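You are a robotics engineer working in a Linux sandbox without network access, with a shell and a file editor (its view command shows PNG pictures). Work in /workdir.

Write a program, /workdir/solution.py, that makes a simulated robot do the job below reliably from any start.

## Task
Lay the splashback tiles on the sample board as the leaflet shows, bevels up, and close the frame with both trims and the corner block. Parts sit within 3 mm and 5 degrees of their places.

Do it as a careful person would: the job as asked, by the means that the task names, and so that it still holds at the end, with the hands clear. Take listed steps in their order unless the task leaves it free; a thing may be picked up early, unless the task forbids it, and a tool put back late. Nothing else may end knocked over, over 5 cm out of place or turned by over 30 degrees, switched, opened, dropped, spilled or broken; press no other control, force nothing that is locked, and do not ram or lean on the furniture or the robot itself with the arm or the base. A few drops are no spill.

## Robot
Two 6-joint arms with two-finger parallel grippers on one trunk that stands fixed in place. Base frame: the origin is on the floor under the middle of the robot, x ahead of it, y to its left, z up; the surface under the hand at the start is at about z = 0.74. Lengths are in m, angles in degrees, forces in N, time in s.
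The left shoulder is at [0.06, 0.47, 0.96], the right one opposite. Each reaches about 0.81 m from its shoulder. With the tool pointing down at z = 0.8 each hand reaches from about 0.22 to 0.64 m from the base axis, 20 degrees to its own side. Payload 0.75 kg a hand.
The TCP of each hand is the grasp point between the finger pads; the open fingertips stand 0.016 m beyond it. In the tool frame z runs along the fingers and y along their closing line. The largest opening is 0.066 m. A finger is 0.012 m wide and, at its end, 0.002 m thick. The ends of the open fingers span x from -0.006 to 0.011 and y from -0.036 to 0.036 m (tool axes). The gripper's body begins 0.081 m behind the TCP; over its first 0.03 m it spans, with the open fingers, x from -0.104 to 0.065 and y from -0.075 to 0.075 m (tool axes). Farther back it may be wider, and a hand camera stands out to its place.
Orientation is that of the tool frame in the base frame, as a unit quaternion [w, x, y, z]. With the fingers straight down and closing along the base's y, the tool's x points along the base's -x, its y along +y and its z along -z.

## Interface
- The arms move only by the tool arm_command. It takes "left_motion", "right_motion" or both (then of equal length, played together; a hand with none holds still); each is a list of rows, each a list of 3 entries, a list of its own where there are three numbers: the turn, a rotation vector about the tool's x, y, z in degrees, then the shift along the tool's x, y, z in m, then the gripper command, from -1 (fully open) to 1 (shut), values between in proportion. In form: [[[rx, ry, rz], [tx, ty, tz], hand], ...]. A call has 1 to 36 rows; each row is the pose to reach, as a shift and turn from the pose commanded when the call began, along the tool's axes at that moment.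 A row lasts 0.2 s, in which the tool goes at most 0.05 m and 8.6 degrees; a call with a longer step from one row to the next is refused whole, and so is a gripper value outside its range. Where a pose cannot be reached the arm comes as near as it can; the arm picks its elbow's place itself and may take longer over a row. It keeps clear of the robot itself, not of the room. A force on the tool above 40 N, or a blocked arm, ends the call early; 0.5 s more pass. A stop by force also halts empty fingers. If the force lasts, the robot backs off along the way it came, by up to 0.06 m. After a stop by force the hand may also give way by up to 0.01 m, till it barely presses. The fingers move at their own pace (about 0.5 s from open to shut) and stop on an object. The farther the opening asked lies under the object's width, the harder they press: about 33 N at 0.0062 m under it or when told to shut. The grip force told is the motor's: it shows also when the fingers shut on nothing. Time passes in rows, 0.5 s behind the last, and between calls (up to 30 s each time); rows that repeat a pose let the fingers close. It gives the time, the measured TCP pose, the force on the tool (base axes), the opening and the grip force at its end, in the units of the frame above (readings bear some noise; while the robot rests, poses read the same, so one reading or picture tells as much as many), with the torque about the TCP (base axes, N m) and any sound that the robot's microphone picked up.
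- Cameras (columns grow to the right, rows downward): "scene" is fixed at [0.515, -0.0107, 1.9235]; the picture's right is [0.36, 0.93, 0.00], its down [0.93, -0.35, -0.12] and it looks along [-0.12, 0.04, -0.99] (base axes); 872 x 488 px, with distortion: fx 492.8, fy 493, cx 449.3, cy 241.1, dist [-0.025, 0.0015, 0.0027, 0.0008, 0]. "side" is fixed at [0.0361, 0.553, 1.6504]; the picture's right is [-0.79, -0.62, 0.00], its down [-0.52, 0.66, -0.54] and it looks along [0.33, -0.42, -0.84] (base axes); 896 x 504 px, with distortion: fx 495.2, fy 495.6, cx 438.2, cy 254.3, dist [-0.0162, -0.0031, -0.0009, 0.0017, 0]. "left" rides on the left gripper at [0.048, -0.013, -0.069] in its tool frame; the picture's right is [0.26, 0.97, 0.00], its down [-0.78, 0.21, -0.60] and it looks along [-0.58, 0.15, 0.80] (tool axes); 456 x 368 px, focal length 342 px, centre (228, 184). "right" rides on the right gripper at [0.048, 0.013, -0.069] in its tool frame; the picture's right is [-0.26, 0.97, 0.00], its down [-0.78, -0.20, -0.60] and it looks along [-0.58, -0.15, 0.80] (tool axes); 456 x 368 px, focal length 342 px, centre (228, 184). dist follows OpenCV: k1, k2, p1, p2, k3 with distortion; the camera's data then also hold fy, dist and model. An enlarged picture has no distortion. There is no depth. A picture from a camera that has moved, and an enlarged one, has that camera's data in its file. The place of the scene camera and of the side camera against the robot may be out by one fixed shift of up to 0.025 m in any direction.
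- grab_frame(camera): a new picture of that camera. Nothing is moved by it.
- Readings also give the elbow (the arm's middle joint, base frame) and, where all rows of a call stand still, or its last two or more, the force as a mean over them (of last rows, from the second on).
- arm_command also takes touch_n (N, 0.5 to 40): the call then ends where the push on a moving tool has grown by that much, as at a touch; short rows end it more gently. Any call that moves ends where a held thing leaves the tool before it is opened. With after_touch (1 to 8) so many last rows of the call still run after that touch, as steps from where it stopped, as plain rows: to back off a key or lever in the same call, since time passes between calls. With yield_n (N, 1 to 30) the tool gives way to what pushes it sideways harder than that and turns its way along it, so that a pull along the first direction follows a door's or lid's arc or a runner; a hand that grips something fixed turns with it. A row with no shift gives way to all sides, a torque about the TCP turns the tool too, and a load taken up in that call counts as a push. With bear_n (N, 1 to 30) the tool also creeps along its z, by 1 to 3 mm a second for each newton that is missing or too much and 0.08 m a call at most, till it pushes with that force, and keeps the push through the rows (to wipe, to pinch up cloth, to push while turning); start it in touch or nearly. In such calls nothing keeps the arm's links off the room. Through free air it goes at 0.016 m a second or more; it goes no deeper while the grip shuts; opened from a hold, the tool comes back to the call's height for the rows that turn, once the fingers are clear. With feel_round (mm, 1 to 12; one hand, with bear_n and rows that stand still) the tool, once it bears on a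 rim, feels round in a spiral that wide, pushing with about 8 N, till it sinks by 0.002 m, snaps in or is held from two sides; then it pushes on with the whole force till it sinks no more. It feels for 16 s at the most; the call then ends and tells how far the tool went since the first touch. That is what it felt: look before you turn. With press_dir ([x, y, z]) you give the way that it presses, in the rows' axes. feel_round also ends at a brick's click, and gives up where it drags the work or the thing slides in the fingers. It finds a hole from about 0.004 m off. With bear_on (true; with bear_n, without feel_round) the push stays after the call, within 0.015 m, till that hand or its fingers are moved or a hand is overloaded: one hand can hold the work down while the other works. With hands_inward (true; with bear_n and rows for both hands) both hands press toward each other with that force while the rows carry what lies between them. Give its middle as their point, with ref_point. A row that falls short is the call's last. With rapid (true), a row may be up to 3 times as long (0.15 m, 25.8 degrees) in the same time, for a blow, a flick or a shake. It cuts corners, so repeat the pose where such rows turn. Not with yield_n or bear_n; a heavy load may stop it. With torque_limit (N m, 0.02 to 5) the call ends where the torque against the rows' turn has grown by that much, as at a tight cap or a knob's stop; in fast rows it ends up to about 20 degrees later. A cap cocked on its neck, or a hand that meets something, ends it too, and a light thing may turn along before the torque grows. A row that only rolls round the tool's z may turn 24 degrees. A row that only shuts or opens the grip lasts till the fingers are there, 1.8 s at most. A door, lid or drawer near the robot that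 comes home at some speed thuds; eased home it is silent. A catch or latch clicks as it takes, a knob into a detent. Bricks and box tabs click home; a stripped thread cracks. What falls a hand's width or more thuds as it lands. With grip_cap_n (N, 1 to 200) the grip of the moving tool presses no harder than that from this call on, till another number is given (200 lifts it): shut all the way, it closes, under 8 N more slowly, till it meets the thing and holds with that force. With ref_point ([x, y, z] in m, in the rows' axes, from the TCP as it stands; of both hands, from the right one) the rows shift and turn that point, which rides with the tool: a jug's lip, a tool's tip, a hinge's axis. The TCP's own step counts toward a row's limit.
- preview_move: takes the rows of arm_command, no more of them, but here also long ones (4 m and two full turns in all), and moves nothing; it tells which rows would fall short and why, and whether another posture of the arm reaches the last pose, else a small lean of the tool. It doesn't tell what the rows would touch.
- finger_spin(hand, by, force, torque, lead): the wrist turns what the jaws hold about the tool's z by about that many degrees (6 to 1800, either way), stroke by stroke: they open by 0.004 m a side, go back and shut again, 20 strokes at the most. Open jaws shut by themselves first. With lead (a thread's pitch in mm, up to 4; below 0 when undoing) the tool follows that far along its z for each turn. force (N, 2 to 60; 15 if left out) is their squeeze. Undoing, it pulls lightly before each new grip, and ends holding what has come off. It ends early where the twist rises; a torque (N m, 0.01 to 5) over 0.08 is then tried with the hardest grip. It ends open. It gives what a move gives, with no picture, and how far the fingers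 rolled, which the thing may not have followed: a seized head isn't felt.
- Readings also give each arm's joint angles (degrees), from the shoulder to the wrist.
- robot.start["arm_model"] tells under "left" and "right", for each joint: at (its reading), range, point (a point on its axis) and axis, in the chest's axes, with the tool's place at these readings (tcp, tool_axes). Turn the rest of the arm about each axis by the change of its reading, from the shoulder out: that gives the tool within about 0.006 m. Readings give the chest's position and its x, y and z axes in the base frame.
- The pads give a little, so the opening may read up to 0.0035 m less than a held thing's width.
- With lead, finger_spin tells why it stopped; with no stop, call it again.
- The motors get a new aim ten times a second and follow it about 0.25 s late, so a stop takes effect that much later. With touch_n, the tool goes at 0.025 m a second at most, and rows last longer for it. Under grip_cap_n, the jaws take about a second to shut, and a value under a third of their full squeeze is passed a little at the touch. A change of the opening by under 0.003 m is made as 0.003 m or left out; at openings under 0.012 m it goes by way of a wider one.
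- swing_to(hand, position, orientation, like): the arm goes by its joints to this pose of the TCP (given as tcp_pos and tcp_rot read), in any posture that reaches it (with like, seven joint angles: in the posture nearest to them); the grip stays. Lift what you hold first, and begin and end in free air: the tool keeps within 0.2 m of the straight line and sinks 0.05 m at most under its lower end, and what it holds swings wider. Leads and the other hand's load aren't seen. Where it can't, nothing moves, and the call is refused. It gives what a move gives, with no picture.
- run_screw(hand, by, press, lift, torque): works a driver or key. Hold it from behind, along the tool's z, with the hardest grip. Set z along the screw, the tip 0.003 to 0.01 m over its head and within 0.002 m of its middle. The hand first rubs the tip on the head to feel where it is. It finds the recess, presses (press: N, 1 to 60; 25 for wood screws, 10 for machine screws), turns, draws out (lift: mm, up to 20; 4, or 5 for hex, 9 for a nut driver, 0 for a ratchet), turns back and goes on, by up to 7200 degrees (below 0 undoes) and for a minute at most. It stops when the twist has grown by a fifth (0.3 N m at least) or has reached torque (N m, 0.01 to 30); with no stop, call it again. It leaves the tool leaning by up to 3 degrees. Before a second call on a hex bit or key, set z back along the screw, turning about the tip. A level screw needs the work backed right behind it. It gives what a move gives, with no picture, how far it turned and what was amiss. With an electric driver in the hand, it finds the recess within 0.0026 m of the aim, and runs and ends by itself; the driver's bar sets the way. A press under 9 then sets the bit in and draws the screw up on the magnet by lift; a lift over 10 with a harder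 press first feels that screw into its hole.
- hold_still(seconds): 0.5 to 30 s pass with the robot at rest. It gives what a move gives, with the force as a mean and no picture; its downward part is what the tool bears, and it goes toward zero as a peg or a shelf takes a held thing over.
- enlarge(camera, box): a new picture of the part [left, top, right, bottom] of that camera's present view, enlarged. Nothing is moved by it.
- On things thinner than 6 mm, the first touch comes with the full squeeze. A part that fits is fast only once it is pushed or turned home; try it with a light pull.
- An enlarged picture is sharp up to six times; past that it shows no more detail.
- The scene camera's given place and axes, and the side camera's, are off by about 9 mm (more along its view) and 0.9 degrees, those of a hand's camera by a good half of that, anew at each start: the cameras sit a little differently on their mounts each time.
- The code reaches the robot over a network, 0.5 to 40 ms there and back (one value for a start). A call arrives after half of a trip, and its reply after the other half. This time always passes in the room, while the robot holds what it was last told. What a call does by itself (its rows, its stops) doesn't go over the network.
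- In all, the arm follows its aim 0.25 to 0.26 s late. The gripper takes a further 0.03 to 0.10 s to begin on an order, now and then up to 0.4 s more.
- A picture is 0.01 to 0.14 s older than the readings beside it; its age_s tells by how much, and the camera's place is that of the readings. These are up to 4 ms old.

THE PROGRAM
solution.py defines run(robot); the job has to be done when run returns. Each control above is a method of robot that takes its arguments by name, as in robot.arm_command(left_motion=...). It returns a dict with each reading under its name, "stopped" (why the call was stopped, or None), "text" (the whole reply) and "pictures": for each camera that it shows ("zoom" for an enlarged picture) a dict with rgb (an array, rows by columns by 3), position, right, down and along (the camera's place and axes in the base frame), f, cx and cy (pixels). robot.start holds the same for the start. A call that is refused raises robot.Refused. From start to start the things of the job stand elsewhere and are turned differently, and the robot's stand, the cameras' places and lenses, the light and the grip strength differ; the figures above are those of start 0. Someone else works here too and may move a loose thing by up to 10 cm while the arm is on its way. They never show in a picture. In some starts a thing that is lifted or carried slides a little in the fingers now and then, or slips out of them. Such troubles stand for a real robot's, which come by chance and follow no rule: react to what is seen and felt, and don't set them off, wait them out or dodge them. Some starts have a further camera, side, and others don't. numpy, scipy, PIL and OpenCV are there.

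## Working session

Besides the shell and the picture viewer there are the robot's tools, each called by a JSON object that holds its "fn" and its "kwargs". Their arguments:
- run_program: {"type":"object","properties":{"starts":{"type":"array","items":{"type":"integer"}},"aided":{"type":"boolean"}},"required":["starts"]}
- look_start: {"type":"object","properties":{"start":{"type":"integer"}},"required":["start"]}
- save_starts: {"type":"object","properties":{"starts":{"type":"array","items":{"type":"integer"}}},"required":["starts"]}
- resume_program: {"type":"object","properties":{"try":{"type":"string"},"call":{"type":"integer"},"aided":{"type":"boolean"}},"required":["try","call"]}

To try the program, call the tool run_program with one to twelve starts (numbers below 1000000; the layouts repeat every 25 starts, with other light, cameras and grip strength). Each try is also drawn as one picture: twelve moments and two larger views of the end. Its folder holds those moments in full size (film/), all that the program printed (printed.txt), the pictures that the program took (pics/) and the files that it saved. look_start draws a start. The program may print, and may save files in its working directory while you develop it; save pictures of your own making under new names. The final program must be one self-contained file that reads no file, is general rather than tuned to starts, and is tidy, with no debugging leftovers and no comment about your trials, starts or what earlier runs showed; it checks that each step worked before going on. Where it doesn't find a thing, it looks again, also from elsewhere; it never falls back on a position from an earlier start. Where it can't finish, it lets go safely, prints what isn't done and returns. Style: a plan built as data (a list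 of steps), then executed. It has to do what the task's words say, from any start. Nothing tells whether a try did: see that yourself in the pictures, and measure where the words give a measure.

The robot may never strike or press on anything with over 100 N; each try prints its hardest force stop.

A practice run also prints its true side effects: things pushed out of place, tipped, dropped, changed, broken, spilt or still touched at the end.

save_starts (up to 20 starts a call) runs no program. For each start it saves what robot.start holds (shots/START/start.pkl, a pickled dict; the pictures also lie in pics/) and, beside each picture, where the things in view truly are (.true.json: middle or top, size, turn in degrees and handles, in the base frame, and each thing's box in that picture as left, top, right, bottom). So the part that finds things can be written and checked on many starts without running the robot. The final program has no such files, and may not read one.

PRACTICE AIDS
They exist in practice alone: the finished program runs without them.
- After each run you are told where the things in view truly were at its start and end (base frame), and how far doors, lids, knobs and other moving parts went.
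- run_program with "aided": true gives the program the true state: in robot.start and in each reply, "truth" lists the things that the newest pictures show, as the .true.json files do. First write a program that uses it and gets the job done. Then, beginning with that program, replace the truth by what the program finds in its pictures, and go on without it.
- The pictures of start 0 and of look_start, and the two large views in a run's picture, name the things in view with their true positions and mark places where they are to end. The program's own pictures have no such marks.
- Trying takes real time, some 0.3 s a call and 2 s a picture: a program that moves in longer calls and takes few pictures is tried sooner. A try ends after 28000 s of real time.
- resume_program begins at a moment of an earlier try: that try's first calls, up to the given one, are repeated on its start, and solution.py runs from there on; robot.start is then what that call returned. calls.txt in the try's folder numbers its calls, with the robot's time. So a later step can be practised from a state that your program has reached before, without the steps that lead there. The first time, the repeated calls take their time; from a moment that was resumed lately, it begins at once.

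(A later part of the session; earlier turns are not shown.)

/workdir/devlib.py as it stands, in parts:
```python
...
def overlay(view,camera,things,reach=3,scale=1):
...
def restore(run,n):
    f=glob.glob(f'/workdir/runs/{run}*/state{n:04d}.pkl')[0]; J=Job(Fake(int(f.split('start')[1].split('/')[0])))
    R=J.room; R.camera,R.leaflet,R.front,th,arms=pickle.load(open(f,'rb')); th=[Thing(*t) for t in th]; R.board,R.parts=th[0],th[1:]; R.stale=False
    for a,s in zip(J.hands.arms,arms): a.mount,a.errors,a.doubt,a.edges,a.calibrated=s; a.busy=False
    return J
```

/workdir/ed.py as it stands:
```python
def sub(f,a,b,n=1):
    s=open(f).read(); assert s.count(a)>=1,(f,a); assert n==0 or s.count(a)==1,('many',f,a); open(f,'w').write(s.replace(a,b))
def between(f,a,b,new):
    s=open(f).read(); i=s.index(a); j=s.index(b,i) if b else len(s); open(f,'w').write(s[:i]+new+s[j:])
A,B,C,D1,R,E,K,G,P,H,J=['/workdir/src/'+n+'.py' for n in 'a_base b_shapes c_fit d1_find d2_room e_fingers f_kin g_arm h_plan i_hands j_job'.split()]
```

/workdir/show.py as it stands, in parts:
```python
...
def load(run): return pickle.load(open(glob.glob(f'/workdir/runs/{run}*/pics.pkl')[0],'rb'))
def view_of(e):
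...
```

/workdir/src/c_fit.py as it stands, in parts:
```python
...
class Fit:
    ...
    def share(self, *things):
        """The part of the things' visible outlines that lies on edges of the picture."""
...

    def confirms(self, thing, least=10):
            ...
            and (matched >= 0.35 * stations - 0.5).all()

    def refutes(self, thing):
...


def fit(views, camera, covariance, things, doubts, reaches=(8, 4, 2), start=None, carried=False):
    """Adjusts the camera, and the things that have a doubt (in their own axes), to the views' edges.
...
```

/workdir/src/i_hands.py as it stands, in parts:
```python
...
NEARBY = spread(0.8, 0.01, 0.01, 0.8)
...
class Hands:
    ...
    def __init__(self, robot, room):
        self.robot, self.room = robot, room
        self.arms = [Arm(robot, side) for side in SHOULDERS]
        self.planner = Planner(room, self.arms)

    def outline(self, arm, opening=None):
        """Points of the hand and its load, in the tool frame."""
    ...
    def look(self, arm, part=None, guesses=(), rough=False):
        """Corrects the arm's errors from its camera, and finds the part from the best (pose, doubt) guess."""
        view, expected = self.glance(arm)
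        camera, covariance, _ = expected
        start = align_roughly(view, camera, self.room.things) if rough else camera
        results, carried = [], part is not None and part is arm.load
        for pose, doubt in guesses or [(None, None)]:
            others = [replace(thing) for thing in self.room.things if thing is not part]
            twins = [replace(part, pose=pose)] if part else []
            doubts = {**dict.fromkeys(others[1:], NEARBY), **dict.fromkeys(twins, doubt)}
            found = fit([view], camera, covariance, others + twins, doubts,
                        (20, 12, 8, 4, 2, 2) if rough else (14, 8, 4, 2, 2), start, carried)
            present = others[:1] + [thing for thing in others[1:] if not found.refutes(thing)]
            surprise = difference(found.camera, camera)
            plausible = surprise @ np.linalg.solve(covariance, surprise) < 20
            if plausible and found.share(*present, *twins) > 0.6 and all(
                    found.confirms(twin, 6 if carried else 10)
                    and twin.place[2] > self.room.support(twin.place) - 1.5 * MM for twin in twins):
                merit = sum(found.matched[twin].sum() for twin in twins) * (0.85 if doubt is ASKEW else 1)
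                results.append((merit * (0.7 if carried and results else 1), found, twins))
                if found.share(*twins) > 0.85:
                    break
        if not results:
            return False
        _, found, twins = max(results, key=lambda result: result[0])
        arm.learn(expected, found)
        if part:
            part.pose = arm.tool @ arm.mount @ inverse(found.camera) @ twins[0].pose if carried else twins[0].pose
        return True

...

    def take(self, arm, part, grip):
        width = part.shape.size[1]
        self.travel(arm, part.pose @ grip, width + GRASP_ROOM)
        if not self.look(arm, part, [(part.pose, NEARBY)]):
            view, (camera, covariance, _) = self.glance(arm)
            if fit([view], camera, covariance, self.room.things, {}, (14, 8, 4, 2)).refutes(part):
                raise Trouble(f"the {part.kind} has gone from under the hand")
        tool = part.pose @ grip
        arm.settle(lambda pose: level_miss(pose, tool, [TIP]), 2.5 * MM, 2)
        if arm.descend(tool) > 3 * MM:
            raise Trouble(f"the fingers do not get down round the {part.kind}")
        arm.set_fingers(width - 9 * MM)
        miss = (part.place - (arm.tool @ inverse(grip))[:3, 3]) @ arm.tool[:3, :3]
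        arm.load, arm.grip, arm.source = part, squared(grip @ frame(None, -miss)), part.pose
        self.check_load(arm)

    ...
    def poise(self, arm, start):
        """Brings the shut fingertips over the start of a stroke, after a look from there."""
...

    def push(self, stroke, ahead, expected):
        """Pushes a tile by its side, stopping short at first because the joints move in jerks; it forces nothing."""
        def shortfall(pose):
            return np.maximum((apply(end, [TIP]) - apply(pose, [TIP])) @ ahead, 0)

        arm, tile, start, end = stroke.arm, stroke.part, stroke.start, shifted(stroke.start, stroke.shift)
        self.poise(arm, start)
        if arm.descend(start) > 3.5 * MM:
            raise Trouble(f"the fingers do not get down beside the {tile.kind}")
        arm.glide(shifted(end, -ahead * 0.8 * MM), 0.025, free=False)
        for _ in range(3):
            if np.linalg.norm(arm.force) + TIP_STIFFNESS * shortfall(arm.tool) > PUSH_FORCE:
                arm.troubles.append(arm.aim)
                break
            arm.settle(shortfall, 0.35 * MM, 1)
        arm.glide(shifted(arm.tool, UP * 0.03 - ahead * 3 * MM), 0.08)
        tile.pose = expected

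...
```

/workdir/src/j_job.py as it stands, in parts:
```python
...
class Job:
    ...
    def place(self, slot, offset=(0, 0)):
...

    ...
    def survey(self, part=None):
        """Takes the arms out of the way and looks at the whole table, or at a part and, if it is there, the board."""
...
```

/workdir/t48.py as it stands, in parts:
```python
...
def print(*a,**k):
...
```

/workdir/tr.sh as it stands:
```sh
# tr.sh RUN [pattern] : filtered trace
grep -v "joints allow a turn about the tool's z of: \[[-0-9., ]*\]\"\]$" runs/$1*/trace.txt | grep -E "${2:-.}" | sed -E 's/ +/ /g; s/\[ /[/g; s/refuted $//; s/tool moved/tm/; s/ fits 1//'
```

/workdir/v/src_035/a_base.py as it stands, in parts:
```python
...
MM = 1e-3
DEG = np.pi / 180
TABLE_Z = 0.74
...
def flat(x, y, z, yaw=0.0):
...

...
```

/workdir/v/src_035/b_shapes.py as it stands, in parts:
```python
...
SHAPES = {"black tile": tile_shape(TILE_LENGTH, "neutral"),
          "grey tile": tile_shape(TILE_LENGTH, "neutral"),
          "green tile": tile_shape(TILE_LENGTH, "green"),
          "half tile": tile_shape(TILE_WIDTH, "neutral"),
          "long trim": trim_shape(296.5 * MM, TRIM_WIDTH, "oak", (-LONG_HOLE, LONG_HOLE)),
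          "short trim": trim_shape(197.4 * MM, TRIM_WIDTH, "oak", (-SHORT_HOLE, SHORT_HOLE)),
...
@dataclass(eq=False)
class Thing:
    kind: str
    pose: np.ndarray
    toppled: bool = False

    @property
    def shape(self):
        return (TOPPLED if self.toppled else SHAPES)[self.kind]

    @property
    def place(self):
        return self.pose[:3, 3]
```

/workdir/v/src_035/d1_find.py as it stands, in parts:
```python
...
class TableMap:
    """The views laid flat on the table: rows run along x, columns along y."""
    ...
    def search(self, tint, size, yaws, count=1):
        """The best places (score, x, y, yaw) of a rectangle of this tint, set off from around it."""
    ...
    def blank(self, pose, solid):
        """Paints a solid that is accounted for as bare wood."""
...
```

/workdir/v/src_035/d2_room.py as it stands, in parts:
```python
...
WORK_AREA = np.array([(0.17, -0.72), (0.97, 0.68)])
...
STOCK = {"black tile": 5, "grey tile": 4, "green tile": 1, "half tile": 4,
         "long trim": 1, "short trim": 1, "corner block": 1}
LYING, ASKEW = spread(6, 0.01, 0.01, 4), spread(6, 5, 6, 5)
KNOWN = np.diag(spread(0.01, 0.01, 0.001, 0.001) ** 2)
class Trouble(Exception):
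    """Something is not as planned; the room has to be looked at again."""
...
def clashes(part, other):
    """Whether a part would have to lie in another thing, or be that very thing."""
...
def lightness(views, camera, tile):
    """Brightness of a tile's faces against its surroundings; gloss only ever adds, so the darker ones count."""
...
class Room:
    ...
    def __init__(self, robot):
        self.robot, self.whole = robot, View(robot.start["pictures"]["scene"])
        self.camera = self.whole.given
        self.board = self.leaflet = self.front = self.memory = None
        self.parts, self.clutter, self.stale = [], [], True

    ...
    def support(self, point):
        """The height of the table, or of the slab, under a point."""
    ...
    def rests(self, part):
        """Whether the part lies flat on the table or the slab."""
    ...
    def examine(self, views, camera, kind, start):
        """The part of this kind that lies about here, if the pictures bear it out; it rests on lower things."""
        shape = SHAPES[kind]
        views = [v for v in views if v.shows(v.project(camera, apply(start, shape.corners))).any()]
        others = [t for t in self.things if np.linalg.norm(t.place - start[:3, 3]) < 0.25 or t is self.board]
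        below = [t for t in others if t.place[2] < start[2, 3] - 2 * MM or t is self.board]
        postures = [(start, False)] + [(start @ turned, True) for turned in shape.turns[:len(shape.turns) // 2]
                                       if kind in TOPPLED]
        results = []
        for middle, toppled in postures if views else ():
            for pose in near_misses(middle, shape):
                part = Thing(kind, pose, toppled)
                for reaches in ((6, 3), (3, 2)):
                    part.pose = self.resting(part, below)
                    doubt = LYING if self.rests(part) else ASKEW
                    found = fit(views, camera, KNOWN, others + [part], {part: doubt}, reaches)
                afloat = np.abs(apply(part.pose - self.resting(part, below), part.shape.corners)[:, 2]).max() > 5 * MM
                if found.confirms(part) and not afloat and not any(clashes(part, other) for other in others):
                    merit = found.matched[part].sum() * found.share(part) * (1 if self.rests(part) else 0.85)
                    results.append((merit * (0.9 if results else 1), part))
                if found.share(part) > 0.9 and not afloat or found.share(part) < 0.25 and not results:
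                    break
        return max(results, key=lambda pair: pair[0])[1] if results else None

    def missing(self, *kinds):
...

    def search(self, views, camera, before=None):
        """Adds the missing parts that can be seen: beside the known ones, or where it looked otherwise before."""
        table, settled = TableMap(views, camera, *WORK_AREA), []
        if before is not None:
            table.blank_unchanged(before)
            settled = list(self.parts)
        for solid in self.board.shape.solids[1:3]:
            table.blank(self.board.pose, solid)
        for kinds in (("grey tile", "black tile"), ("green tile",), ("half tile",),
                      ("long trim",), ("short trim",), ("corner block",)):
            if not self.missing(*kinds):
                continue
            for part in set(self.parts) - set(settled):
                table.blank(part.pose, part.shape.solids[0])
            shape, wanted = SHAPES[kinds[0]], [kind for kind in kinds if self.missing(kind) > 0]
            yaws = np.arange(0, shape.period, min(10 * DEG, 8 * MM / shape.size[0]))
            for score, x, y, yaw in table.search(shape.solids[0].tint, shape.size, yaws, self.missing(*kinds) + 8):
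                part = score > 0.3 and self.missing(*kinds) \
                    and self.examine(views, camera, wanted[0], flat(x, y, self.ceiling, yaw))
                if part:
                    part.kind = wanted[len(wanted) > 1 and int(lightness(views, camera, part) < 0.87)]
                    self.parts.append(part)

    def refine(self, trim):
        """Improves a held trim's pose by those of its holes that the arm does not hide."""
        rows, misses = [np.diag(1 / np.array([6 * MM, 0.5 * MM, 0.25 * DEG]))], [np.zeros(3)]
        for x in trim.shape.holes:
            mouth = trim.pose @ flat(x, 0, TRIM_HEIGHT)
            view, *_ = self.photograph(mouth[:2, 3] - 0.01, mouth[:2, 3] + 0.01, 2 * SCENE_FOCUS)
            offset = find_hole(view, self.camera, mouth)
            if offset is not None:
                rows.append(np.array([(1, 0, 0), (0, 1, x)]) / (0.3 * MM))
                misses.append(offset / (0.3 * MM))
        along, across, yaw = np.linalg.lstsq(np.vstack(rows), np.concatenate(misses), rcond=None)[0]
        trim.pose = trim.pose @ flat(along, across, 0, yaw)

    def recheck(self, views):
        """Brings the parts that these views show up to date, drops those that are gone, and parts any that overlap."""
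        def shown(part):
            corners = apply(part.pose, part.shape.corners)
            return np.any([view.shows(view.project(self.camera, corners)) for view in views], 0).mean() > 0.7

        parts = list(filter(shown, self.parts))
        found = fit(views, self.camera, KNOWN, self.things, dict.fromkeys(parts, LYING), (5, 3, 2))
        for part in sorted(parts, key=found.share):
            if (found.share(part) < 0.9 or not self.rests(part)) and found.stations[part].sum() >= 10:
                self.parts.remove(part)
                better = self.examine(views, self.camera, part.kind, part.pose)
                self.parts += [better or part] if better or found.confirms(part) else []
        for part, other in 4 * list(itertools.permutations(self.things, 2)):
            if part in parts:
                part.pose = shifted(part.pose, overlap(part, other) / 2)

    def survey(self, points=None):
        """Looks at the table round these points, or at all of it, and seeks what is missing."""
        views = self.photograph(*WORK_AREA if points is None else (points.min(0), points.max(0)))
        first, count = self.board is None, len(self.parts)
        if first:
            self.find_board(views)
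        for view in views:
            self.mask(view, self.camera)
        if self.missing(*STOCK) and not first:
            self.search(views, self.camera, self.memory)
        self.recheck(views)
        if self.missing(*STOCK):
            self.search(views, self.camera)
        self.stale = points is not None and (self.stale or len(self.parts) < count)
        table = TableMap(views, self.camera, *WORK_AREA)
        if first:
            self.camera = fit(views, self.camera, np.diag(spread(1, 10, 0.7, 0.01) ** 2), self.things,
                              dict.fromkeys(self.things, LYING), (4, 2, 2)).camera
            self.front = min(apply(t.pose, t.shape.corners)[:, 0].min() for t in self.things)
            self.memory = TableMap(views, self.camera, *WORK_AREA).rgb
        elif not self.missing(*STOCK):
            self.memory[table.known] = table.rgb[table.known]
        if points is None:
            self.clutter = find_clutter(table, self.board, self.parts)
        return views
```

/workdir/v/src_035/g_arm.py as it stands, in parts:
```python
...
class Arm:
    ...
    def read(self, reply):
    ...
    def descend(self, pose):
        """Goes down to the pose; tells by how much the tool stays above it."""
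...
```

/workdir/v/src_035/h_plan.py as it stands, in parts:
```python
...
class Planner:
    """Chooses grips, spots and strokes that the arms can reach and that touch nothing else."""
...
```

View /workdir/v/a.jpg

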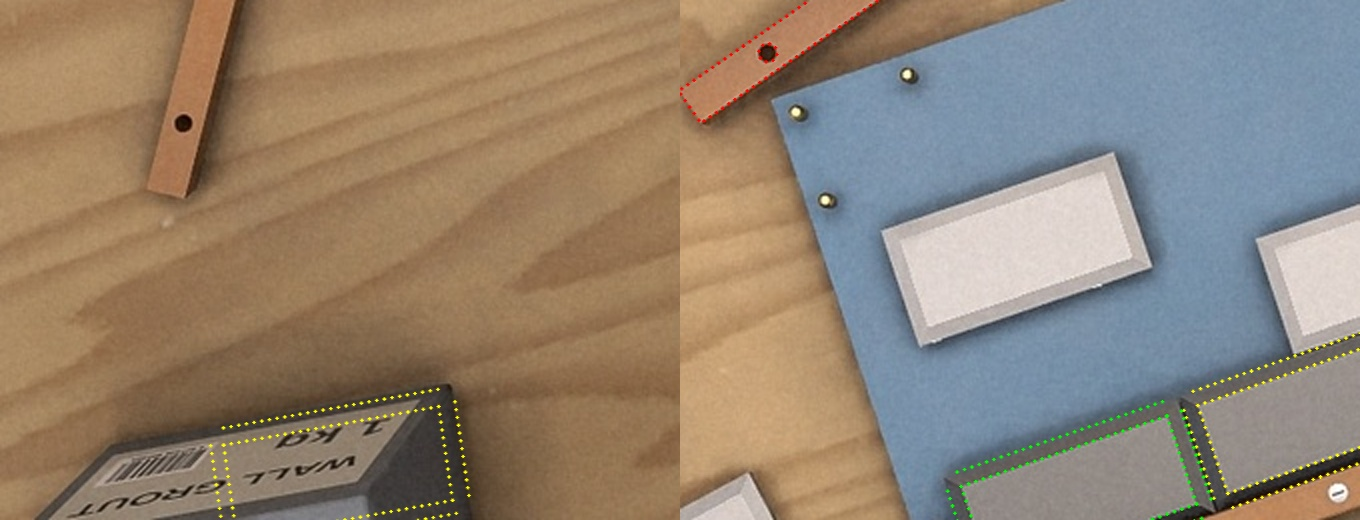

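```bash
cd /workdir && python3 - <<'EOF'
import glob,re
n=0
for f in sorted(glob.glob('runs/03[3-6]*/trace.txt')):
    L=open(f).read().split('\n'); 
    for i,l in enumerate(L):
        m=re.search(r' (PUSH|BEAR_ON) ',l)
        if m:
            k=next((x for x in L[i+1:i+8] if 'look#' in x),None)
            if k is None: continue
            n+=1
            if 'refuted [' in k or ' False ' in k: print(f[5:-10],re.sub(' +',' ',l)[:45],'|',re.search(r'look#\d+ \w+',k)[0],re.search(r'share \S+ of \d+',k)[0],k.split('refuted')[1])
print(n)
EOF
cat t58.py; cat t57.py
```

```text
033_start120  113.1 59 PUSH left black tile shift [19.8 0. | look#23 True share 0.61 of 189  ['black tile']
033_start144  120.8 64 PUSH left black tile shift [18.1 2. | look#25 True share 0.74 of 416  ['black tile']
034_start125  105.8 56 PUSH left black tile shift [17.8 2. | look#22 True share 0.76 of 558  ['short trim']
034_start125  123.8 67 PUSH left black tile shift [15.9 4. | look#24 True share 0.72 of 545  ['short trim']
034_start132  342.1 192 PUSH right black tile shift [39. - | look#43 True share 0.85 of 681  ['black tile']
034_start132  362.7 204 PUSH right black tile shift [31.3  | look#45 True share 0.89 of 780  ['black tile']
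034_start132  382.3 215 PUSH right black tile shift [15.4  | look#47 True share 0.86 of 775  ['black tile']
034_start135 1688.4 935 PUSH right half tile shift [-0. 6. | look#233 False share 0.99 of 276  
035_start134  885.2 518 PUSH right half tile shift [1.3 6. | look#130 False share 0.97 of 232  
035_start156 1012.3 600 PUSH right green tile shift [15. 1 | look#144 True share 0.94 of 640  ['grey tile']
035_start171  267.7 142 PUSH left black tile shift [39. 2. | look#39 True share 0.80 of 537  ['corner block']
035_start171  335.5 179 PUSH right black tile shift [38.9  | look#47 True share 0.85 of 592  ['black tile']
035_start171  384.6 209 PUSH left black tile shift [39. 2. | look#53 True share 0.79 of 535  ['corner block']
036_start188  458.8 279 PUSH left grey tile shift [17.4 3. | look#74 True share 0.78 of 348  ['grey tile']
036_start199  106.3 59 PUSH left black tile shift [20.8 3. | look#23 True share 0.71 of 272  ['black tile']
1451
# regression on cached surveys: first survey from scratch, and recheck of later full surveys
from show import *
import sys,time
mode=sys.argv[1]; seen=set()
for c in sorted(glob.glob('v/sv_*.pkl'),reverse=True)[int(sys.argv[2])::int(sys.argv[3])]:
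    run=c[5:-4]; s=int(run.split('start')[1])
    if len(sys.argv)>4 and not any(a in run for a in sys.argv[4:]): continue
    S=pickle.load(open(c,'rb'))
    if not S: continue
    for n in sorted(S)[:1] if mode=='first' else sorted(S)[1:]:
        es=S[n]; views=[view_of(e) for e in es]; old=[Thing(*t) for t in es[0]['after']]
        if mode=='first':
            if s in seen: continue
            seen.add(s); R=Room(Fake(s)); R.camera=es[0]['given'].copy()
            for v in views: v.clear[:]=1
            R.photograph=lambda *a:views; R.survey()
            T=R.board.pose@inverse(old[0].pose)
        else:
            R=restore(run,n).room; R.recheck(views); T=np.eye(4)
            if R.missing(*STOCK): R.search(views,R.camera)
        out=[]
        for p in R.parts:
            d,o=min(((np.linalg.norm((T@o.pose)[:3,3]-p.place),o) for o in old if o.kind==p.kind),key=lambda x:x[0],default=(9,None))
            a=o and abs(wrap(yaw_of(T@o.pose)-yaw_of(p.pose),p.shape.period))/DEG
            if d>0.6*MM or a>(4 if p.kind=='corner block' else 0.8) or p.toppled or not R.rests(p): out.append('%s d %.1f a %.1f %s%s'%(p.kind,d/MM,a or 0,'TOPPLED'*p.toppled,'' if R.rests(p) else 'ASKEW'))
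        f=fit(views,R.camera,KNOWN,R.things,{},(2,)); low=[(p.kind,round(float(f.share(p)),2)) for p in R.parts if f.share(p)<0.75 or not f.confirms(p)]
        miss=[k for k in STOCK if R.missing(k)]
        print(run,n,'ok' if not(out or low or miss) else (out,'low',low,'missing',miss),flush=True)
# look of the block in first surveys; caches first-survey views in v/first_RUN.pkl
from show import *
import sys
for d in sorted(glob.glob('runs/0*/pics.pkl')):
    run=d.split('/')[1]
    if int(run[:3])<14: continue
    c=f'v/sv_{run}.pkl'
    if not os.path.exists(c):
        L=[e for e in pickle.load(open(d,'rb')) if e['tag']=='survey']; ns=[e['n'] for e in L]
        full=sorted(n for n in set(ns) if ns.count(n)>=7)
        pickle.dump({n:[e for e in L if e['n']==n] for n in full},open(c,'wb'))
    S=pickle.load(open(c,'rb'))
    if not S: continue
    es=S[min(S)]; th=[Thing(*t) for t in es[0]['after']]; cam=es[0]['camera']; views=[view_of(e) for e in es]
    b=[t for t in th if t.kind=='corner block']
    if not b: print(run,'none'); continue
    b=b[0]; T=TableMap(views,cam,*WORK_AREA); wood=np.median(T.rgb.sum(-1)[T.known&(np.abs(T.tint-TINTS['wood']).max(-1)<0.08)])
    ring=apply(b.pose,np.array([(x,y,13.4) for x in (-5,0,5) for y in (-5,0,5) if x or y])*MM); cells=np.round(T.cells(cam[:3,3]+(ring-cam[:3,3])*(MAP_Z-cam[2,3])/(ring-cam[:3,3])[:,2:])).astype(int)
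    t=np.median(T.tint[tuple(cells.T)],0)-TINTS['wood']; l=np.log(np.median(T.rgb[tuple(cells.T)].sum(-1))/wood)
    f=fit(views,cam,KNOWN,th,{},(2,))
    print(run,'TOPPLED'*b.toppled,t.round(2),'lift %.2f wood %.0f share %.2f'%(l,wood,f.share(b)),f.stations[b],flush=True)
```

```bash
cd /workdir && cat > t69.py <<'EOF'
from show import *
ims=[]
for a in sys.argv[1:]:
    run,k=a.split(':'); e=load(run)[int(k)]; v=view_of(e); ts=[Thing(*t) for t in e['after']]
    f=fit([v],e['camera'],e['covariance'],ts,{},(2,))
    print(a,[(t.kind,(t.place*1000).round().tolist(),f.matched[t].tolist(),f.stations[t].tolist()) for t in ts if f.refutes(t)])
    ims.append(overlay(v,e['camera'],ts,2,1))
cv2.imwrite('v/a.jpg',np.hstack(ims))
EOF
python3 t69.py 036_start199:23 033_start144:25 034_start132:43
```

```text
036_start199:23 [('black tile', [511.0, 47.0, 752.0], [0.0, 0.0], [48.0, 13.0])]
033_start144:25 [('black tile', [565.0, 32.0, 752.0], [5.0, 0.0], [39.0, 13.0])]
034_start132:43 [('black tile', [657.0, 338.0, 740.0], [2.0, 2.0], [54.0, 2.0])]
```

View /workdir/v/a.jpg

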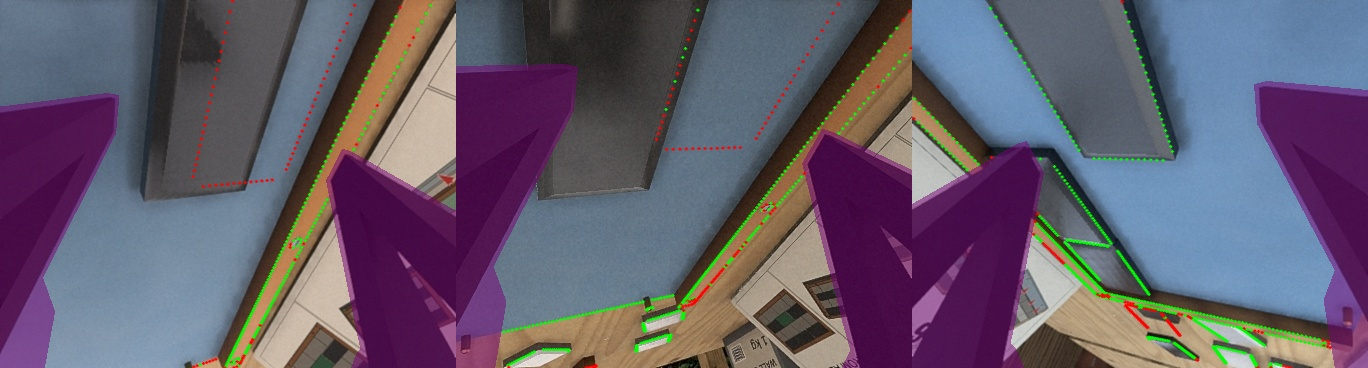

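```bash
cd /workdir && python3 t57.py > /dev/null 2>&1; cat > t70.py <<'EOF'
from show import *
from collections import defaultdict
D=defaultdict(list)
for c in sorted(glob.glob('v/sv_03*.pkl'))[int(sys.argv[1])::2]:
    S=pickle.load(open(c,'rb'))
    for n,es in S.items():
        views=[view_of(e) for e in es]; th=[Thing(*t) for t in es[0]['after']]
        f=fit(views,es[0]['camera'],KNOWN,th,dict.fromkeys(th[1:],LYING),(3,2))
        for p in th[1:]: D[p.kind].append((f.share(p),c[5:-4],n,int(f.stations[p].sum()),p.place[2]>0.745))
pickle.dump(dict(D),open('v/shares%s.pkl'%sys.argv[1],'wb'))
EOF
(python3 t70.py 0 &); timeout 500 python3 t70.py 1; sleep 20; python3 - <<'EOF'
import pickle,numpy as np
a,b=(pickle.load(open(f'/workdir/v/shares{k}.pkl','rb')) for k in (0,1))
for k in a:
    r=sorted(a[k]+b[k]); s=np.array([x[0] for x in r])
    print(k,len(s),'pct',np.percentile(s,[0.5,2,10,50]).round(2),'<.8: %d <.85: %d'%((s<.8).sum(),(s<.85).sum()),[(round(float(x[0]),2),x[1][:3]+x[1][9:],x[2],x[3],int(x[4])) for x in r[:3]])
EOF
```

```text
grey tile 1670 pct [0.73 0.87 0.97 1.  ] <.8: 14 <.85: 18 [(0.67, '036188', 465, 101, 1), (0.68, '036188', 450, 101, 1), (0.68, '036188', 480, 101, 1)]
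black tile 2090 pct [0.88 0.95 0.98 1.  ] <.8: 10 <.85: 10 [(0.0, '030121', 831, 0, 0), (0.0, '030121', 848, 0, 0), (0.0, '030121', 865, 0, 0)]
green tile 418 pct [0.95 0.95 0.97 1.  ] <.8: 0 <.85: 0 [(0.95, '036199', 11, 113, 0), (0.95, '036199', 233, 113, 0), (0.95, '036199', 410, 113, 0)]
half tile 1670 pct [0.83 0.93 0.97 1.  ] <.8: 0 <.85: 10 [(0.83, '034134', 1351, 149, 1), (0.83, '034134', 1274, 150, 1), (0.83, '034134', 1229, 151, 1)]
long trim 418 pct [0.86 0.87 0.9  0.96] <.8: 0 <.85: 0 [(0.86, '036189', 433, 587, 0), (0.86, '034141', 398, 452, 0), (0.86, '036188', 11, 489, 0)]
short trim 418 pct [0.83 0.84 0.92 0.96] <.8: 0 <.85: 11 [(0.82, '034134', 1351, 464, 1), (0.82, '033124', 14, 348, 0), (0.83, '033124', 404, 355, 0)]
corner block 409 pct [0.88 0.91 0.94 1.  ] <.8: 2 <.85: 2 [(0.58, '034134', 998, 36, 0), (0.68, '034134', 17, 25, 0), (0.88, '030111', 11, 72, 0)]
```

```bash
cd /workdir && diff -rq v/src_035 src; rm -rf v/src_036 && cp -r src v/src_036 && cat > e5.py <<'EOF'
from ed import *
sub(B, '''class Thing:
    kind: str
    pose: np.ndarray
    toppled: bool = False
''', '''class Thing:
    """The share tells how much of its outline the last pictures of it bore out."""
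    kind: str
    pose: np.ndarray
    toppled: bool = False
    share: float = 1.0
''')
sub(R, '''LYING, ASKEW = ''', '''SURE_SHARE = 0.8
LYING, ASKEW = ''')
sub(R, '''                if found.confirms(part) and not afloat and not any(clashes(part, other) for other in others):
                    merit = found.matched[part].sum() * found.share(part) * (1 if self.rests(part) else 0.85)
                    results.append((merit * (0.9 if results else 1), part))
                if found.share(part) > 0.9 and not afloat or found.share(part) < 0.25 and not results:
''', '''                part.share = found.share(part)
                if found.confirms(part) and not afloat and not any(clashes(part, other) for other in others):
                    merit = found.matched[part].sum() * part.share * (1 if self.rests(part) else 0.85)
                    results.append((merit * (0.9 if results else 1), part))
                if part.share > 0.9 and not afloat or part.share < 0.25 and not results:
''')
sub(R, '''    def search(self, views, camera, before=None):
        """Adds the missing parts that can be seen: beside the known ones, or where it looked otherwise before."""
''', '''    def unsure(self, *kinds):
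        return self.missing(*kinds) + sum(part.kind in kinds and part.share < SURE_SHARE for part in self.parts)

    def admit(self, part):
        """Adds a part that was missing; one that is clearly seen also takes the place of a doubtful one."""
        if self.missing(part.kind):
            self.parts.append(part)
        elif part.share > SURE_SHARE + 0.05:
            self.parts.remove(min((old for old in self.parts if old.kind == part.kind), key=lambda old: old.share))
            self.parts.append(part)

    def search(self, views, camera, before=None):
        """Seeks the parts that are unsure: beside the known ones, or where it looked otherwise before."""
''')
between(R, "            if not self.missing(*kinds):\n", "\n    def refine(", '''            if not self.unsure(*kinds):
                continue
            for part in set(self.parts) - set(settled):
                table.blank(part.pose, part.shape.solids[0])
            shape, wanted = SHAPES[kinds[0]], [kind for kind in kinds if self.unsure(kind)]
            yaws = np.arange(0, shape.period, min(10 * DEG, 8 * MM / shape.size[0]))
            for score, x, y, yaw in table.search(shape.solids[0].tint, shape.size, yaws, self.unsure(*kinds) + 8):
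                part = score > 0.3 and self.unsure(*kinds) \\
                    and self.examine(views, camera, wanted[0], flat(x, y, self.ceiling, yaw))
                if part:
                    part.kind = wanted[len(wanted) > 1 and int(lightness(views, camera, part) < 0.87)]
                    if self.unsure(part.kind):
                        self.admit(part)
''')
sub(R, '''        for part in sorted(parts, key=found.share):
            if (found.share(part) < 0.9 or not self.rests(part)) and found.stations[part].sum() >= 10:
                self.parts.remove(part)
''', '''        for part in sorted((part for part in parts if found.stations[part].sum() >= 10), key=found.share):
            part.share = found.share(part)
            if part.share < 0.9 or not self.rests(part):
                self.parts.remove(part)
''')
sub(R, '''        if self.missing(*STOCK):
            self.search(views, self.camera)
        self.stale''', '''        if self.missing(*STOCK) and not first:
            self.search(views, self.camera, self.memory)
        if self.missing(*STOCK) or points is None and self.unsure(*STOCK):
            self.search(views, self.camera)
        self.stale''')
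EOF
python3 e5.py && sed -n '/def unsure/,/def refine/p;/def recheck/,$p' src/d2_room.py
```

```text
Files v/src_035/i_hands.py and src/i_hands.py differ
Files v/src_035/j_job.py and src/j_job.py differ
    def unsure(self, *kinds):
        return self.missing(*kinds) + sum(part.kind in kinds and part.share < SURE_SHARE for part in self.parts)

    def admit(self, part):
        """Adds a part that was missing; one that is clearly seen also takes the place of a doubtful one."""
        if self.missing(part.kind):
            self.parts.append(part)
        elif part.share > SURE_SHARE + 0.05:
            self.parts.remove(min((old for old in self.parts if old.kind == part.kind), key=lambda old: old.share))
            self.parts.append(part)

    def search(self, views, camera, before=None):
        """Seeks the parts that are unsure: beside the known ones, or where it looked otherwise before."""
        table, settled = TableMap(views, camera, *WORK_AREA), []
        if before is not None:
            table.blank_unchanged(before)
            settled = list(self.parts)
        for solid in self.board.shape.solids[1:3]:
            table.blank(self.board.pose, solid)
        for kinds in (("grey tile", "black tile"), ("green tile",), ("half tile",),
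                      ("long trim",), ("short trim",), ("corner block",)):
            if not self.unsure(*kinds):
                continue
            for part in set(self.parts) - set(settled):
                table.blank(part.pose, part.shape.solids[0])
            shape, wanted = SHAPES[kinds[0]], [kind for kind in kinds if self.unsure(kind)]
            yaws = np.arange(0, shape.period, min(10 * DEG, 8 * MM / shape.size[0]))
            for score, x, y, yaw in table.search(shape.solids[0].tint, shape.size, yaws, self.unsure(*kinds) + 8):
                part = score > 0.3 and self.unsure(*kinds) \
                    and self.examine(views, camera, wanted[0], flat(x, y, self.ceiling, yaw))
                if part:
                    part.kind = wanted[len(wanted) > 1 and int(lightness(views, camera, part) < 0.87)]
                    if self.unsure(part.kind):
                        self.admit(part)

    def refine(self, trim):
    def recheck(self, views):
        """Brings the parts that these views show up to date, drops those that are gone, and parts any that overlap."""
        def shown(part):
            corners = apply(part.pose, part.shape.corners)
            return np.any([view.shows(view.project(self.camera, corners)) for view in views], 0).mean() > 0.7

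        parts = list(filter(shown, self.parts))
        found = fit(views, self.camera, KNOWN, self.things, dict.fromkeys(parts, LYING), (5, 3, 2))
        for part in sorted((part for part in parts if found.stations[part].sum() >= 10), key=found.share):
            part.share = found.share(part)
            if part.share < 0.9 or not self.rests(part):
                self.parts.remove(part)
                better = self.examine(views, self.camera, part.kind, part.pose)
                self.parts += [better or part] if better or found.confirms(part) else []
        for part, other in 4 * list(itertools.permutations(self.things, 2)):
            if part in parts:
                part.pose = shifted(part.pose, overlap(part, other) / 2)

    def survey(self, points=None):
        """Looks at the table round these points, or at all of it, and seeks what is missing."""
        views = self.photograph(*WORK_AREA if points is None else (points.min(0), points.max(0)))
        first, count = self.board is None, len(self.parts)
        if first:
            self.find_board(views)
        for view in views:
            self.mask(view, self.camera)
        if self.missing(*STOCK) and not first:
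            self.search(views, self.camera, self.memory)
        self.recheck(views)
        if self.missing(*STOCK) and not first:
            self.search(views, self.camera, self.memory)
        if self.missing(*STOCK) or points is None and self.unsure(*STOCK):
            self.search(views, self.camera)
        self.stale = points is not None and (self.stale or len(self.parts) < count)
        table = TableMap(views, self.camera, *WORK_AREA)
        if first:
            self.camera = fit(views, self.camera, np.diag(spread(1, 10, 0.7, 0.01) ** 2), self.things,
                              dict.fromkeys(self.things, LYING), (4, 2, 2)).camera
            self.front = min(apply(t.pose, t.shape.corners)[:, 0].min() for t in self.things)
            self.memory = TableMap(views, self.camera, *WORK_AREA).rgb
        elif not self.missing(*STOCK):
            self.memory[table.known] = table.rgb[table.known]
        if points is None:
            self.clutter = find_clutter(table, self.board, self.parts)
        return views
```

```bash
cd /workdir && cat > e5.py <<'EOF'
from ed import *
between(R, "        if self.missing(part.kind):\n            self.parts.append(part)\n        elif", "\n    def search(", '''        weakest = min((old for old in self.parts if old.kind == part.kind), key=lambda old: old.share, default=part)
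        if self.missing(part.kind):
            self.parts.append(part)
        elif weakest.share < SURE_SHARE < part.share - 0.05:
            self.parts[self.parts.index(weakest)] = part
''')
sub(R, '''                    if self.unsure(part.kind):
                        self.admit(part)
''', '''                    self.admit(part)
''')
sub(R, '''    def unsure(self, *kinds):
''', '''    def unsure(self, *kinds):
        """How many parts of these kinds are missing or doubtful."""
''')
sub(R, "first, count = self.board is None, len(self.parts)", "first, unsure = self.board is None, self.unsure(*STOCK)")
sub(R, '''        if self.missing(*STOCK) and not first:
            self.search(views, self.camera, self.memory)
        if self.missing(*STOCK) or points is None and self.unsure(*STOCK):
            self.search(views, self.camera)
        self.stale = points is not None and (self.stale or len(self.parts) < count)
''', '''        lost = self.missing(*STOCK)
        if lost and not first:
            self.search(views, self.camera, self.memory)
        if self.unsure(*STOCK) and (lost or points is None):
            self.search(views, self.camera)
        self.stale = points is not None and (self.stale or self.unsure(*STOCK) > unsure)
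''')
sub(H, '''        self.planner = Planner(room, self.arms)
''', '''        self.planner = Planner(room, self.arms)
        self.gone = []
''')
sub(H, '''        """Corrects the arm's errors from its camera, and finds the part from the best (pose, doubt) guess."""
''', '''        """Corrects the arm's errors by its camera, notes what has gone, and finds the part from a (pose, doubt) guess."""
''')
sub(H, '''            others = [replace(thing) for thing in self.room.things if thing is not part]
            twins = [replace(part, pose=pose)] if part else []
''', '''            known = [thing for thing in self.room.things if thing is not part]
            others = [replace(thing) for thing in known]
            twins = [replace(part, pose=pose)] if part else []
''')
sub(H, '''            present = others[:1] + [thing''', '''            self.gone = [thing for thing, copy in zip(known + [part], others + twins) if found.refutes(copy)]
            present = others[:1] + [thing''')
sub(H, '''    def take(self, arm, part, grip):
''', '''    def check_presence(self, part):
        if part in self.gone:
            raise Trouble(f"the {part.kind} has gone from under the hand")

    def take(self, arm, part, grip):
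''')
between(H, "        if not self.look(arm, part, [(part.pose, NEARBY)]):\n", "        tool = part.pose @ grip\n", '''        self.look(arm, part, [(part.pose, NEARBY)])
        self.check_presence(part)
''')
sub(H, '''        self.poise(arm, start)
        if arm.descend(start) > 3.5 * MM:
''', '''        self.poise(arm, start)
        self.check_presence(tile)
        if arm.descend(start) > 3.5 * MM:
''')
EOF
python3 e5.py && awk 'length>120{print FILENAME": "$0}' src/*.py; cat > t71.py <<'EOF'
# replay a survey from an earlier state, with the memory of the last full survey before it
from show import *
run,n0,n=sys.argv[1],int(sys.argv[2]),int(sys.argv[3]); L=load(run); J=restore(run,n0); R=J.room
ns=sorted({e['n'] for e in L if e['tag']=='survey' and e['n']<=n0})
for k in ns:
    T=TableMap([view_of(e) for e in L if e['tag']=='survey' and e['n']==k],R.camera,*WORK_AREA)
    if R.memory is None: R.memory=T.rgb
    else: R.memory[T.known]=T.rgb[T.known]
views=[view_of(e) for e in L if e['tag']=='survey' and e['n']==n]
R.photograph=lambda *a:views; R.survey()
print([(p.kind[:5],*np.round(p.place*1000).astype(int).tolist(),round(float(p.share),2)) for p in R.parts if 'grey' in p.kind or p.share<0.85],R.missing(*STOCK))
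EOF
python3 t71.py 036_start188 279 297;  python3 t71.py 036_start188 297 332; python3 t71.py 036_start188 432 450 2>&1 | tail -1
```

```text
src/i_hands.py:         """Corrects the arm's errors by its camera, notes what has gone, and finds the part from a (pose, doubt) guess."""
[('grey ', 476, 148, 752, 0.99), ('grey ', 372, 516, 740, 1.0), ('grey ', 282, 336, 740, 1.0), ('grey ', 426, 6, 752, 1.0)] 0
[('grey ', 476, 148, 752, 0.97), ('grey ', 282, 336, 740, 1.0), ('grey ', 426, 6, 752, 1.0), ('grey ', 261, -87, 740, 0.99)] 0
IndexError: list index out of range
```

```bash
cd /workdir && python3 - <<'EOF'
from ed import *
sub(H, '''"""Corrects the arm's errors by its camera, notes what has gone, and finds the part from a (pose, doubt) guess."""''',
'''"""Corrects the arm's errors, notes what has gone, and finds the part from the best (pose, doubt) guess."""''')
EOF
awk 'length>120{print FILENAME": "$0}' src/*.py; cat > t72.py <<'EOF'
# forget parts of a cached full survey, and seek them again without memory
from show import *
import time
rng=np.random.default_rng(int(sys.argv[1])); N=bad=0; t0=time.time()
for c in sorted(glob.glob('v/sv_03*.pkl'),reverse=True)[int(sys.argv[1])::2]:
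    run=c[5:-4]; S=pickle.load(open(c,'rb'))
    if run=='036_start188' or len(S)<3 or time.time()-t0>520: continue
    for n in rng.choice(sorted(S),3,replace=False):
        views=[view_of(e) for e in S[n]]; R=restore(run,n).room
        if R.missing(*STOCK): continue
        R.memory=TableMap(views,R.camera,*WORK_AREA).rgb; R.photograph=lambda *a:views
        loose=[p for p in R.parts if R.support(p.place)==TABLE_Z] or R.parts
        out=[p for p in dict.fromkeys([loose[k] for k in rng.choice(len(loose),2)]+[R.parts[rng.integers(17)]])]
        for p in out: R.parts.remove(p)
        R.survey()
        for p in out:
            N+=1; d=min((np.linalg.norm(q.place-p.place) for q in R.parts if q.kind==p.kind),default=9)
            if d>1.5*MM: bad+=1; print(run,n,p.kind,(p.place*1000).round(),'d %.1f'%(d/MM),'missing',R.missing(p.kind),[(q.kind,(q.place*1000).round().tolist(),round(float(q.share),2)) for q in R.parts if q.share<0.82],flush=True)
print(N,'forgotten',bad,'not found again')
EOF
(python3 t72.py 0 > v/r1.txt 2>&1 &); timeout 570 python3 t72.py 1 > v/r2.txt 2>&1; sleep 8; cat v/r1.txt v/r2.txt | cut -c1-220
```

```text
036_start199 742 grey tile [479.   1. 752.] d 2.0 missing 0 []
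036_start195 1020 short trim [455.  47. 752.] d 9000.0 missing 1 [('half tile', [380.0, 80.0, 752.0], 0.73), ('grey tile', [480.0, 156.0, 752.0], 0.81), ('half tile', [529.0, 132.0, 752.0], 0.75)]
036_start195 1020 black tile [530. 107. 752.] d 98.4 missing 1 [('half tile', [380.0, 80.0, 752.0], 0.73), ('grey tile', [480.0, 156.0, 752.0], 0.81), ('half tile', [529.0, 132.0, 752.0], 0.75)]
036_start189 809 grey tile [493. -18. 752.] d 98.9 missing 2 [('black tile', [544.0, 30.0, 752.0], 0.64), ('half tile', [491.0, -92.0, 752.0], 0.69), ('black tile', [442.0, -65.0, 752.0], 0.73), ('half tile', [498.0, 156
036_start186 687 grey tile [551.   5. 752.] d 1.5 missing 0 [('half tile', [551.0, 78.0, 752.0], 0.75), ('black tile', [600.0, -47.0, 752.0], 0.81)]
035_start169 887 half tile [524.  59. 752.] d 103.4 missing 1 [('grey tile', [426.0, -17.0, 752.0], 0.69), ('black tile', [573.0, 34.0, 752.0], 0.62), ('half tile', [421.0, 57.0, 759.0], 0.68)]
035_start169 887 black tile [474.  33. 752.] d 98.1 missing 1 [('grey tile', [426.0, -17.0, 752.0], 0.69), ('black tile', [573.0, 34.0, 752.0], 0.62), ('half tile', [421.0, 57.0, 759.0], 0.68)]
035_start156 911 black tile [652.  93. 752.] d 3.7 missing 0 [('half tile', [602.0, 119.0, 752.0], 0.75), ('grey tile', [602.0, 45.0, 752.0], 0.79)]
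035_start135 1004 grey tile [597.  32. 752.] d 2.3 missing 1 [('black tile', [645.0, -18.0, 752.0], 0.61), ('half tile', [594.0, -140.0, 752.0], 0.75)]
035_start135 1004 grey tile [595. -68. 752.] d 97.8 missing 1 [('black tile', [645.0, -18.0, 752.0], 0.61), ('half tile', [594.0, -140.0, 752.0], 0.75)]
94 forgotten 10 not found again
036_start190 897 black tile [588.  60. 752.] d 34.6 missing 0 [('grey tile', [440.0, -90.0, 752.0], 0.8), ('black tile', [489.0, 58.0, 752.0], 0.7), ('black tile', [588.0, -38.0, 752.0], 0.68), ('black tile', [563.0, 84.
036_start190 897 half tile [538.  84. 752.] d 69.3 missing 0 [('grey tile', [440.0, -90.0, 752.0], 0.8), ('black tile', [489.0, 58.0, 752.0], 0.7), ('black tile', [588.0, -38.0, 752.0], 0.68), ('black tile', [563.0, 84.0
035_start162 790 half tile [340. 167. 752.] d 98.4 missing 1 []
034_start133 742 half tile [ 531. -178.  752.] d 100.0 missing 1 [('black tile', [482.0, -152.0, 752.0], 0.67), ('black tile', [580.0, -153.0, 752.0], 0.65), ('grey tile', [531.0, -171.0, 752.0], 0.8)]
034_start133 445 half tile [ 530. -178.  752.] d 244.5 missing 1 [('black tile', [580.0, -153.0, 752.0], 0.65), ('grey tile', [530.0, -171.0, 752.0], 0.78)]
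034_start130 803 grey tile [ 383. -103.  752.] d 99.0 missing 2 [('grey tile', [482.0, -100.0, 752.0], 0.82), ('black tile', [409.0, -176.0, 752.0], 0.61), ('half tile', [433.0, -126.0, 752.0], 0.76)]
034_start130 803 black tile [ 433. -151.  752.] d 35.0 missing 0 [('grey tile', [482.0, -100.0, 752.0], 0.82), ('black tile', [409.0, -176.0, 752.0], 0.61), ('half tile', [433.0, -126.0, 752.0], 0.76)]
034_start126 869 grey tile [446.  -4. 752.] d 99.2 missing 2 [('black tile', [595.0, -151.0, 752.0], 0.74), ('half tile', [445.0, 70.0, 752.0], 0.75), ('black tile', [496.0, -153.0, 752.0], 0.75), ('half tile', [447.0, -
110 forgotten 8 not found again
```

```bash
cd /workdir && cat > e5.py <<'EOF'
from ed import *
sub(R, "self.parts, self.clutter, self.stale = [], [], True", "self.parts, self.lost, self.clutter, self.stale = [], [], [], True")
sub(R, '''                self.parts += [better or part] if better or found.confirms(part) else []
''', '''                (self.parts if better or found.confirms(part) else self.lost).append(better or part)
''')
sub(R, '''    def survey(self, points=None):
''', '''    def recall(self, views):
        """Seeks the lost parts where they were last seen, since something may only have covered them."""
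        for part in self.lost:
            again = self.missing(part.kind) and self.examine(views, self.camera, part.kind, part.pose)
            self.parts += [again] if again else []

    def survey(self, points=None):
''')
sub(R, '''        if self.missing(*STOCK) and not first:
            self.search(views, self.camera, self.memory)
        self.recheck(views)
        lost = self.missing(*STOCK)
        if lost and not first:
            self.search(views, self.camera, self.memory)
        if self.unsure(*STOCK) and (lost or points is None):
''', '''        if self.missing(*STOCK) and not first:
            self.recall(views)
            self.search(views, self.camera, self.memory)
        self.recheck(views)
        short = self.missing(*STOCK)
        if short and not first:
            self.search(views, self.camera, self.memory)
        if self.unsure(*STOCK) and (short or points is None):
''')
sub(R, '''            self.memory[table.known] = table.rgb[table.known]
''', '''            self.memory[table.known], self.lost = table.rgb[table.known], []
''')
sub('t72.py', "for p in out: R.parts.remove(p)", "for p in out: R.parts.remove(p); R.lost+=[p]*int(R.support(p.place)>TABLE_Z)")
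EOF
python3 e5.py && awk 'length>120{print FILENAME": "$0}' src/*.py; (python3 t72.py 0 > v/r1.txt 2>&1 &); timeout 570 python3 t72.py 1 > v/r2.txt 2>&1; sleep 8; cat v/r1.txt v/r2.txt | cut -c1-220
```

```text
035_start135 1004 grey tile [597.  32. 752.] d 1.5 missing 0 []
160 forgotten 0 not found again
```

```bash
cd /workdir && sleep 30; cat v/r1.txt | cut -c1-200; (timeout 540 python3 t58.py first 0 2 036 035 034 > v/r3.txt 2>&1 &); timeout 540 python3 t58.py first 1 2 036 035 034 > v/r4.txt 2>&1; sleep 10; cat v/r3.txt v/r4.txt | grep -c ok; cat v/r3.txt v/r4.txt | grep -v " ok$" | cut -c1-220
```

```text
035_start135 1004 grey tile [597.  32. 752.] d 1.5 missing 0 []
175 forgotten 1 not found again
25
034_start134 17 (['corner block d 1083.8 a 2.7 '], 'low', [], 'missing', [])
036_start188 11 (['grey tile d 0.7 a 0.0 ', 'black tile d 0.7 a 0.0 '], 'low', [], 'missing', [])
```

```bash
cd /workdir && for r in 036_start190:413 036_start195:459 036_start195:883; do n=${r#*:}; echo "== $r"; bash tr.sh ${r%:*} | awk -v n=$n '$2>=n-9 && $2<=n' | grep -E "CARRY|look|take:|follow|thread" | cut -c1-270 | tail -5; done
```

```text
== 036_start190:413
 697.7 405 CARRY left black tile [528.4 469.9 740. ] cost 0.9 tilt 12 off 0 spots 57
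 706.0 407 look#107 True share 0.97 of 71 tm [0.2 0. 0.2] [0. -0. -0.] black tile [56. 13.] [56. 15.] vs guess [0.3 0.4 -0. -0. -0. -0.1] b(-78.7 361.8 0.0 | 0.0 -0.0 11.3) 
 707.4 409 look#108 True share 0.98 of 58 tm [-0. 0.2 -0. ] [0. 0. -0.] black tile [44. 13.] [45. 13.] vs guess [0. -0.1 0. -0. -0. -0. ] b(-78.7 361.6 0.0 | 0.0 -0.0 11.3) 
 710.1 411 take: width 48.3 miss [-1.1 0.2 -1.5] rot [0.1 0.2 -0.1] F [0.1 0.2 5.5]
 715.7 413 look#109 True share 0.93 of 332 tm [0.1 0.4 -0.3] [-0.1 0.1 0.1] black tile [39. 13.] [40. 13.] vs guess [0.5 3. 1.7 -0.3 0.2 0.1] b(-138.6 -52.0 39.0 | -0.4 -0.2 -90.1) slot[-14.3 -2.1 27.4] max 27.7 
== 036_start195:459
 709.8 451 CARRY left black tile [269.6 579. 740. ] cost 1.0 tilt 0 off 0 spots 57
 720.4 453 look#134 True share 0.96 of 85 tm [-0. -0.3 0.1] [-0.1 -0.1 -0.1] black tile [55. 13.] [55. 13.] vs guess [0.2 0.1 0. 0. -0. -0.2] b(-277.3 229.1 -0.0 | -0.0 -0.0 -48.4) 
 721.8 455 look#135 True share 1.00 of 61 tm [0.1 -0.1 -0.1] [0. 0. 0.] black tile [48. 13.] [48. 13.] vs guess [-0.2 0.3 0. 0. 0. 0.1] b(-277.4 229.4 -0.0 | -0.0 -0.0 -48.3) 
 724.6 457 take: width 48.4 miss [-0.2 1.5 -0.4] rot [0.3 -0.2 0.1] F [-1.1 -0.3 4. ]
 729.4 459 look#136 True share 0.98 of 184 tm [-0.6 0.6 -0.1] [0.2 0.2 0.1] black tile [33. 13.] [36. 13.] vs guess [-0.4 6.2 4. -1.3 0.1 0.1] b(-140.5 -48.7 40.9 | -0.5 -1.0 -89.9) slot[-16.2 1.2 29.3] max 30.3 
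== 036_start195:883
1395.3 880 follow: slot[0.1 0.3 7.9] max 7.9 b(-206.9 -305.5 19.5 | -0.1 -0.0 90.2) F [1.5 1.8 2.7]
1396.2 881 follow: slot[0.3 0.3 4.3] max 4.3 b(-206.7 -305.5 15.9 | -0.1 0.0 89.8) F [0.8 -0.4 2.8]
1397.1 882 follow: slot[0.7 0.9 4.4] max 4.4 b(-206.3 -304.9 16.0 | -0.1 -0.1 89.8) F [4.2 6. -1.1]
1397.1 883 look#261 False fits 7 share 0.86 of 140 tm [0. -0. 0.] [-0. -0. 0.] corner block [0. 12.] [7. 15.] vs guess [-0.4 1.5 12.3 0.7 -0.1 0.4] b(-206.8 -303.4 28.2 | -0.1 -0.8 90.2) slot[0.2 2.4 16.6] max 16.8 
1397.1 883 !! trouble in thread the corner block does not lie well in the fingers
```

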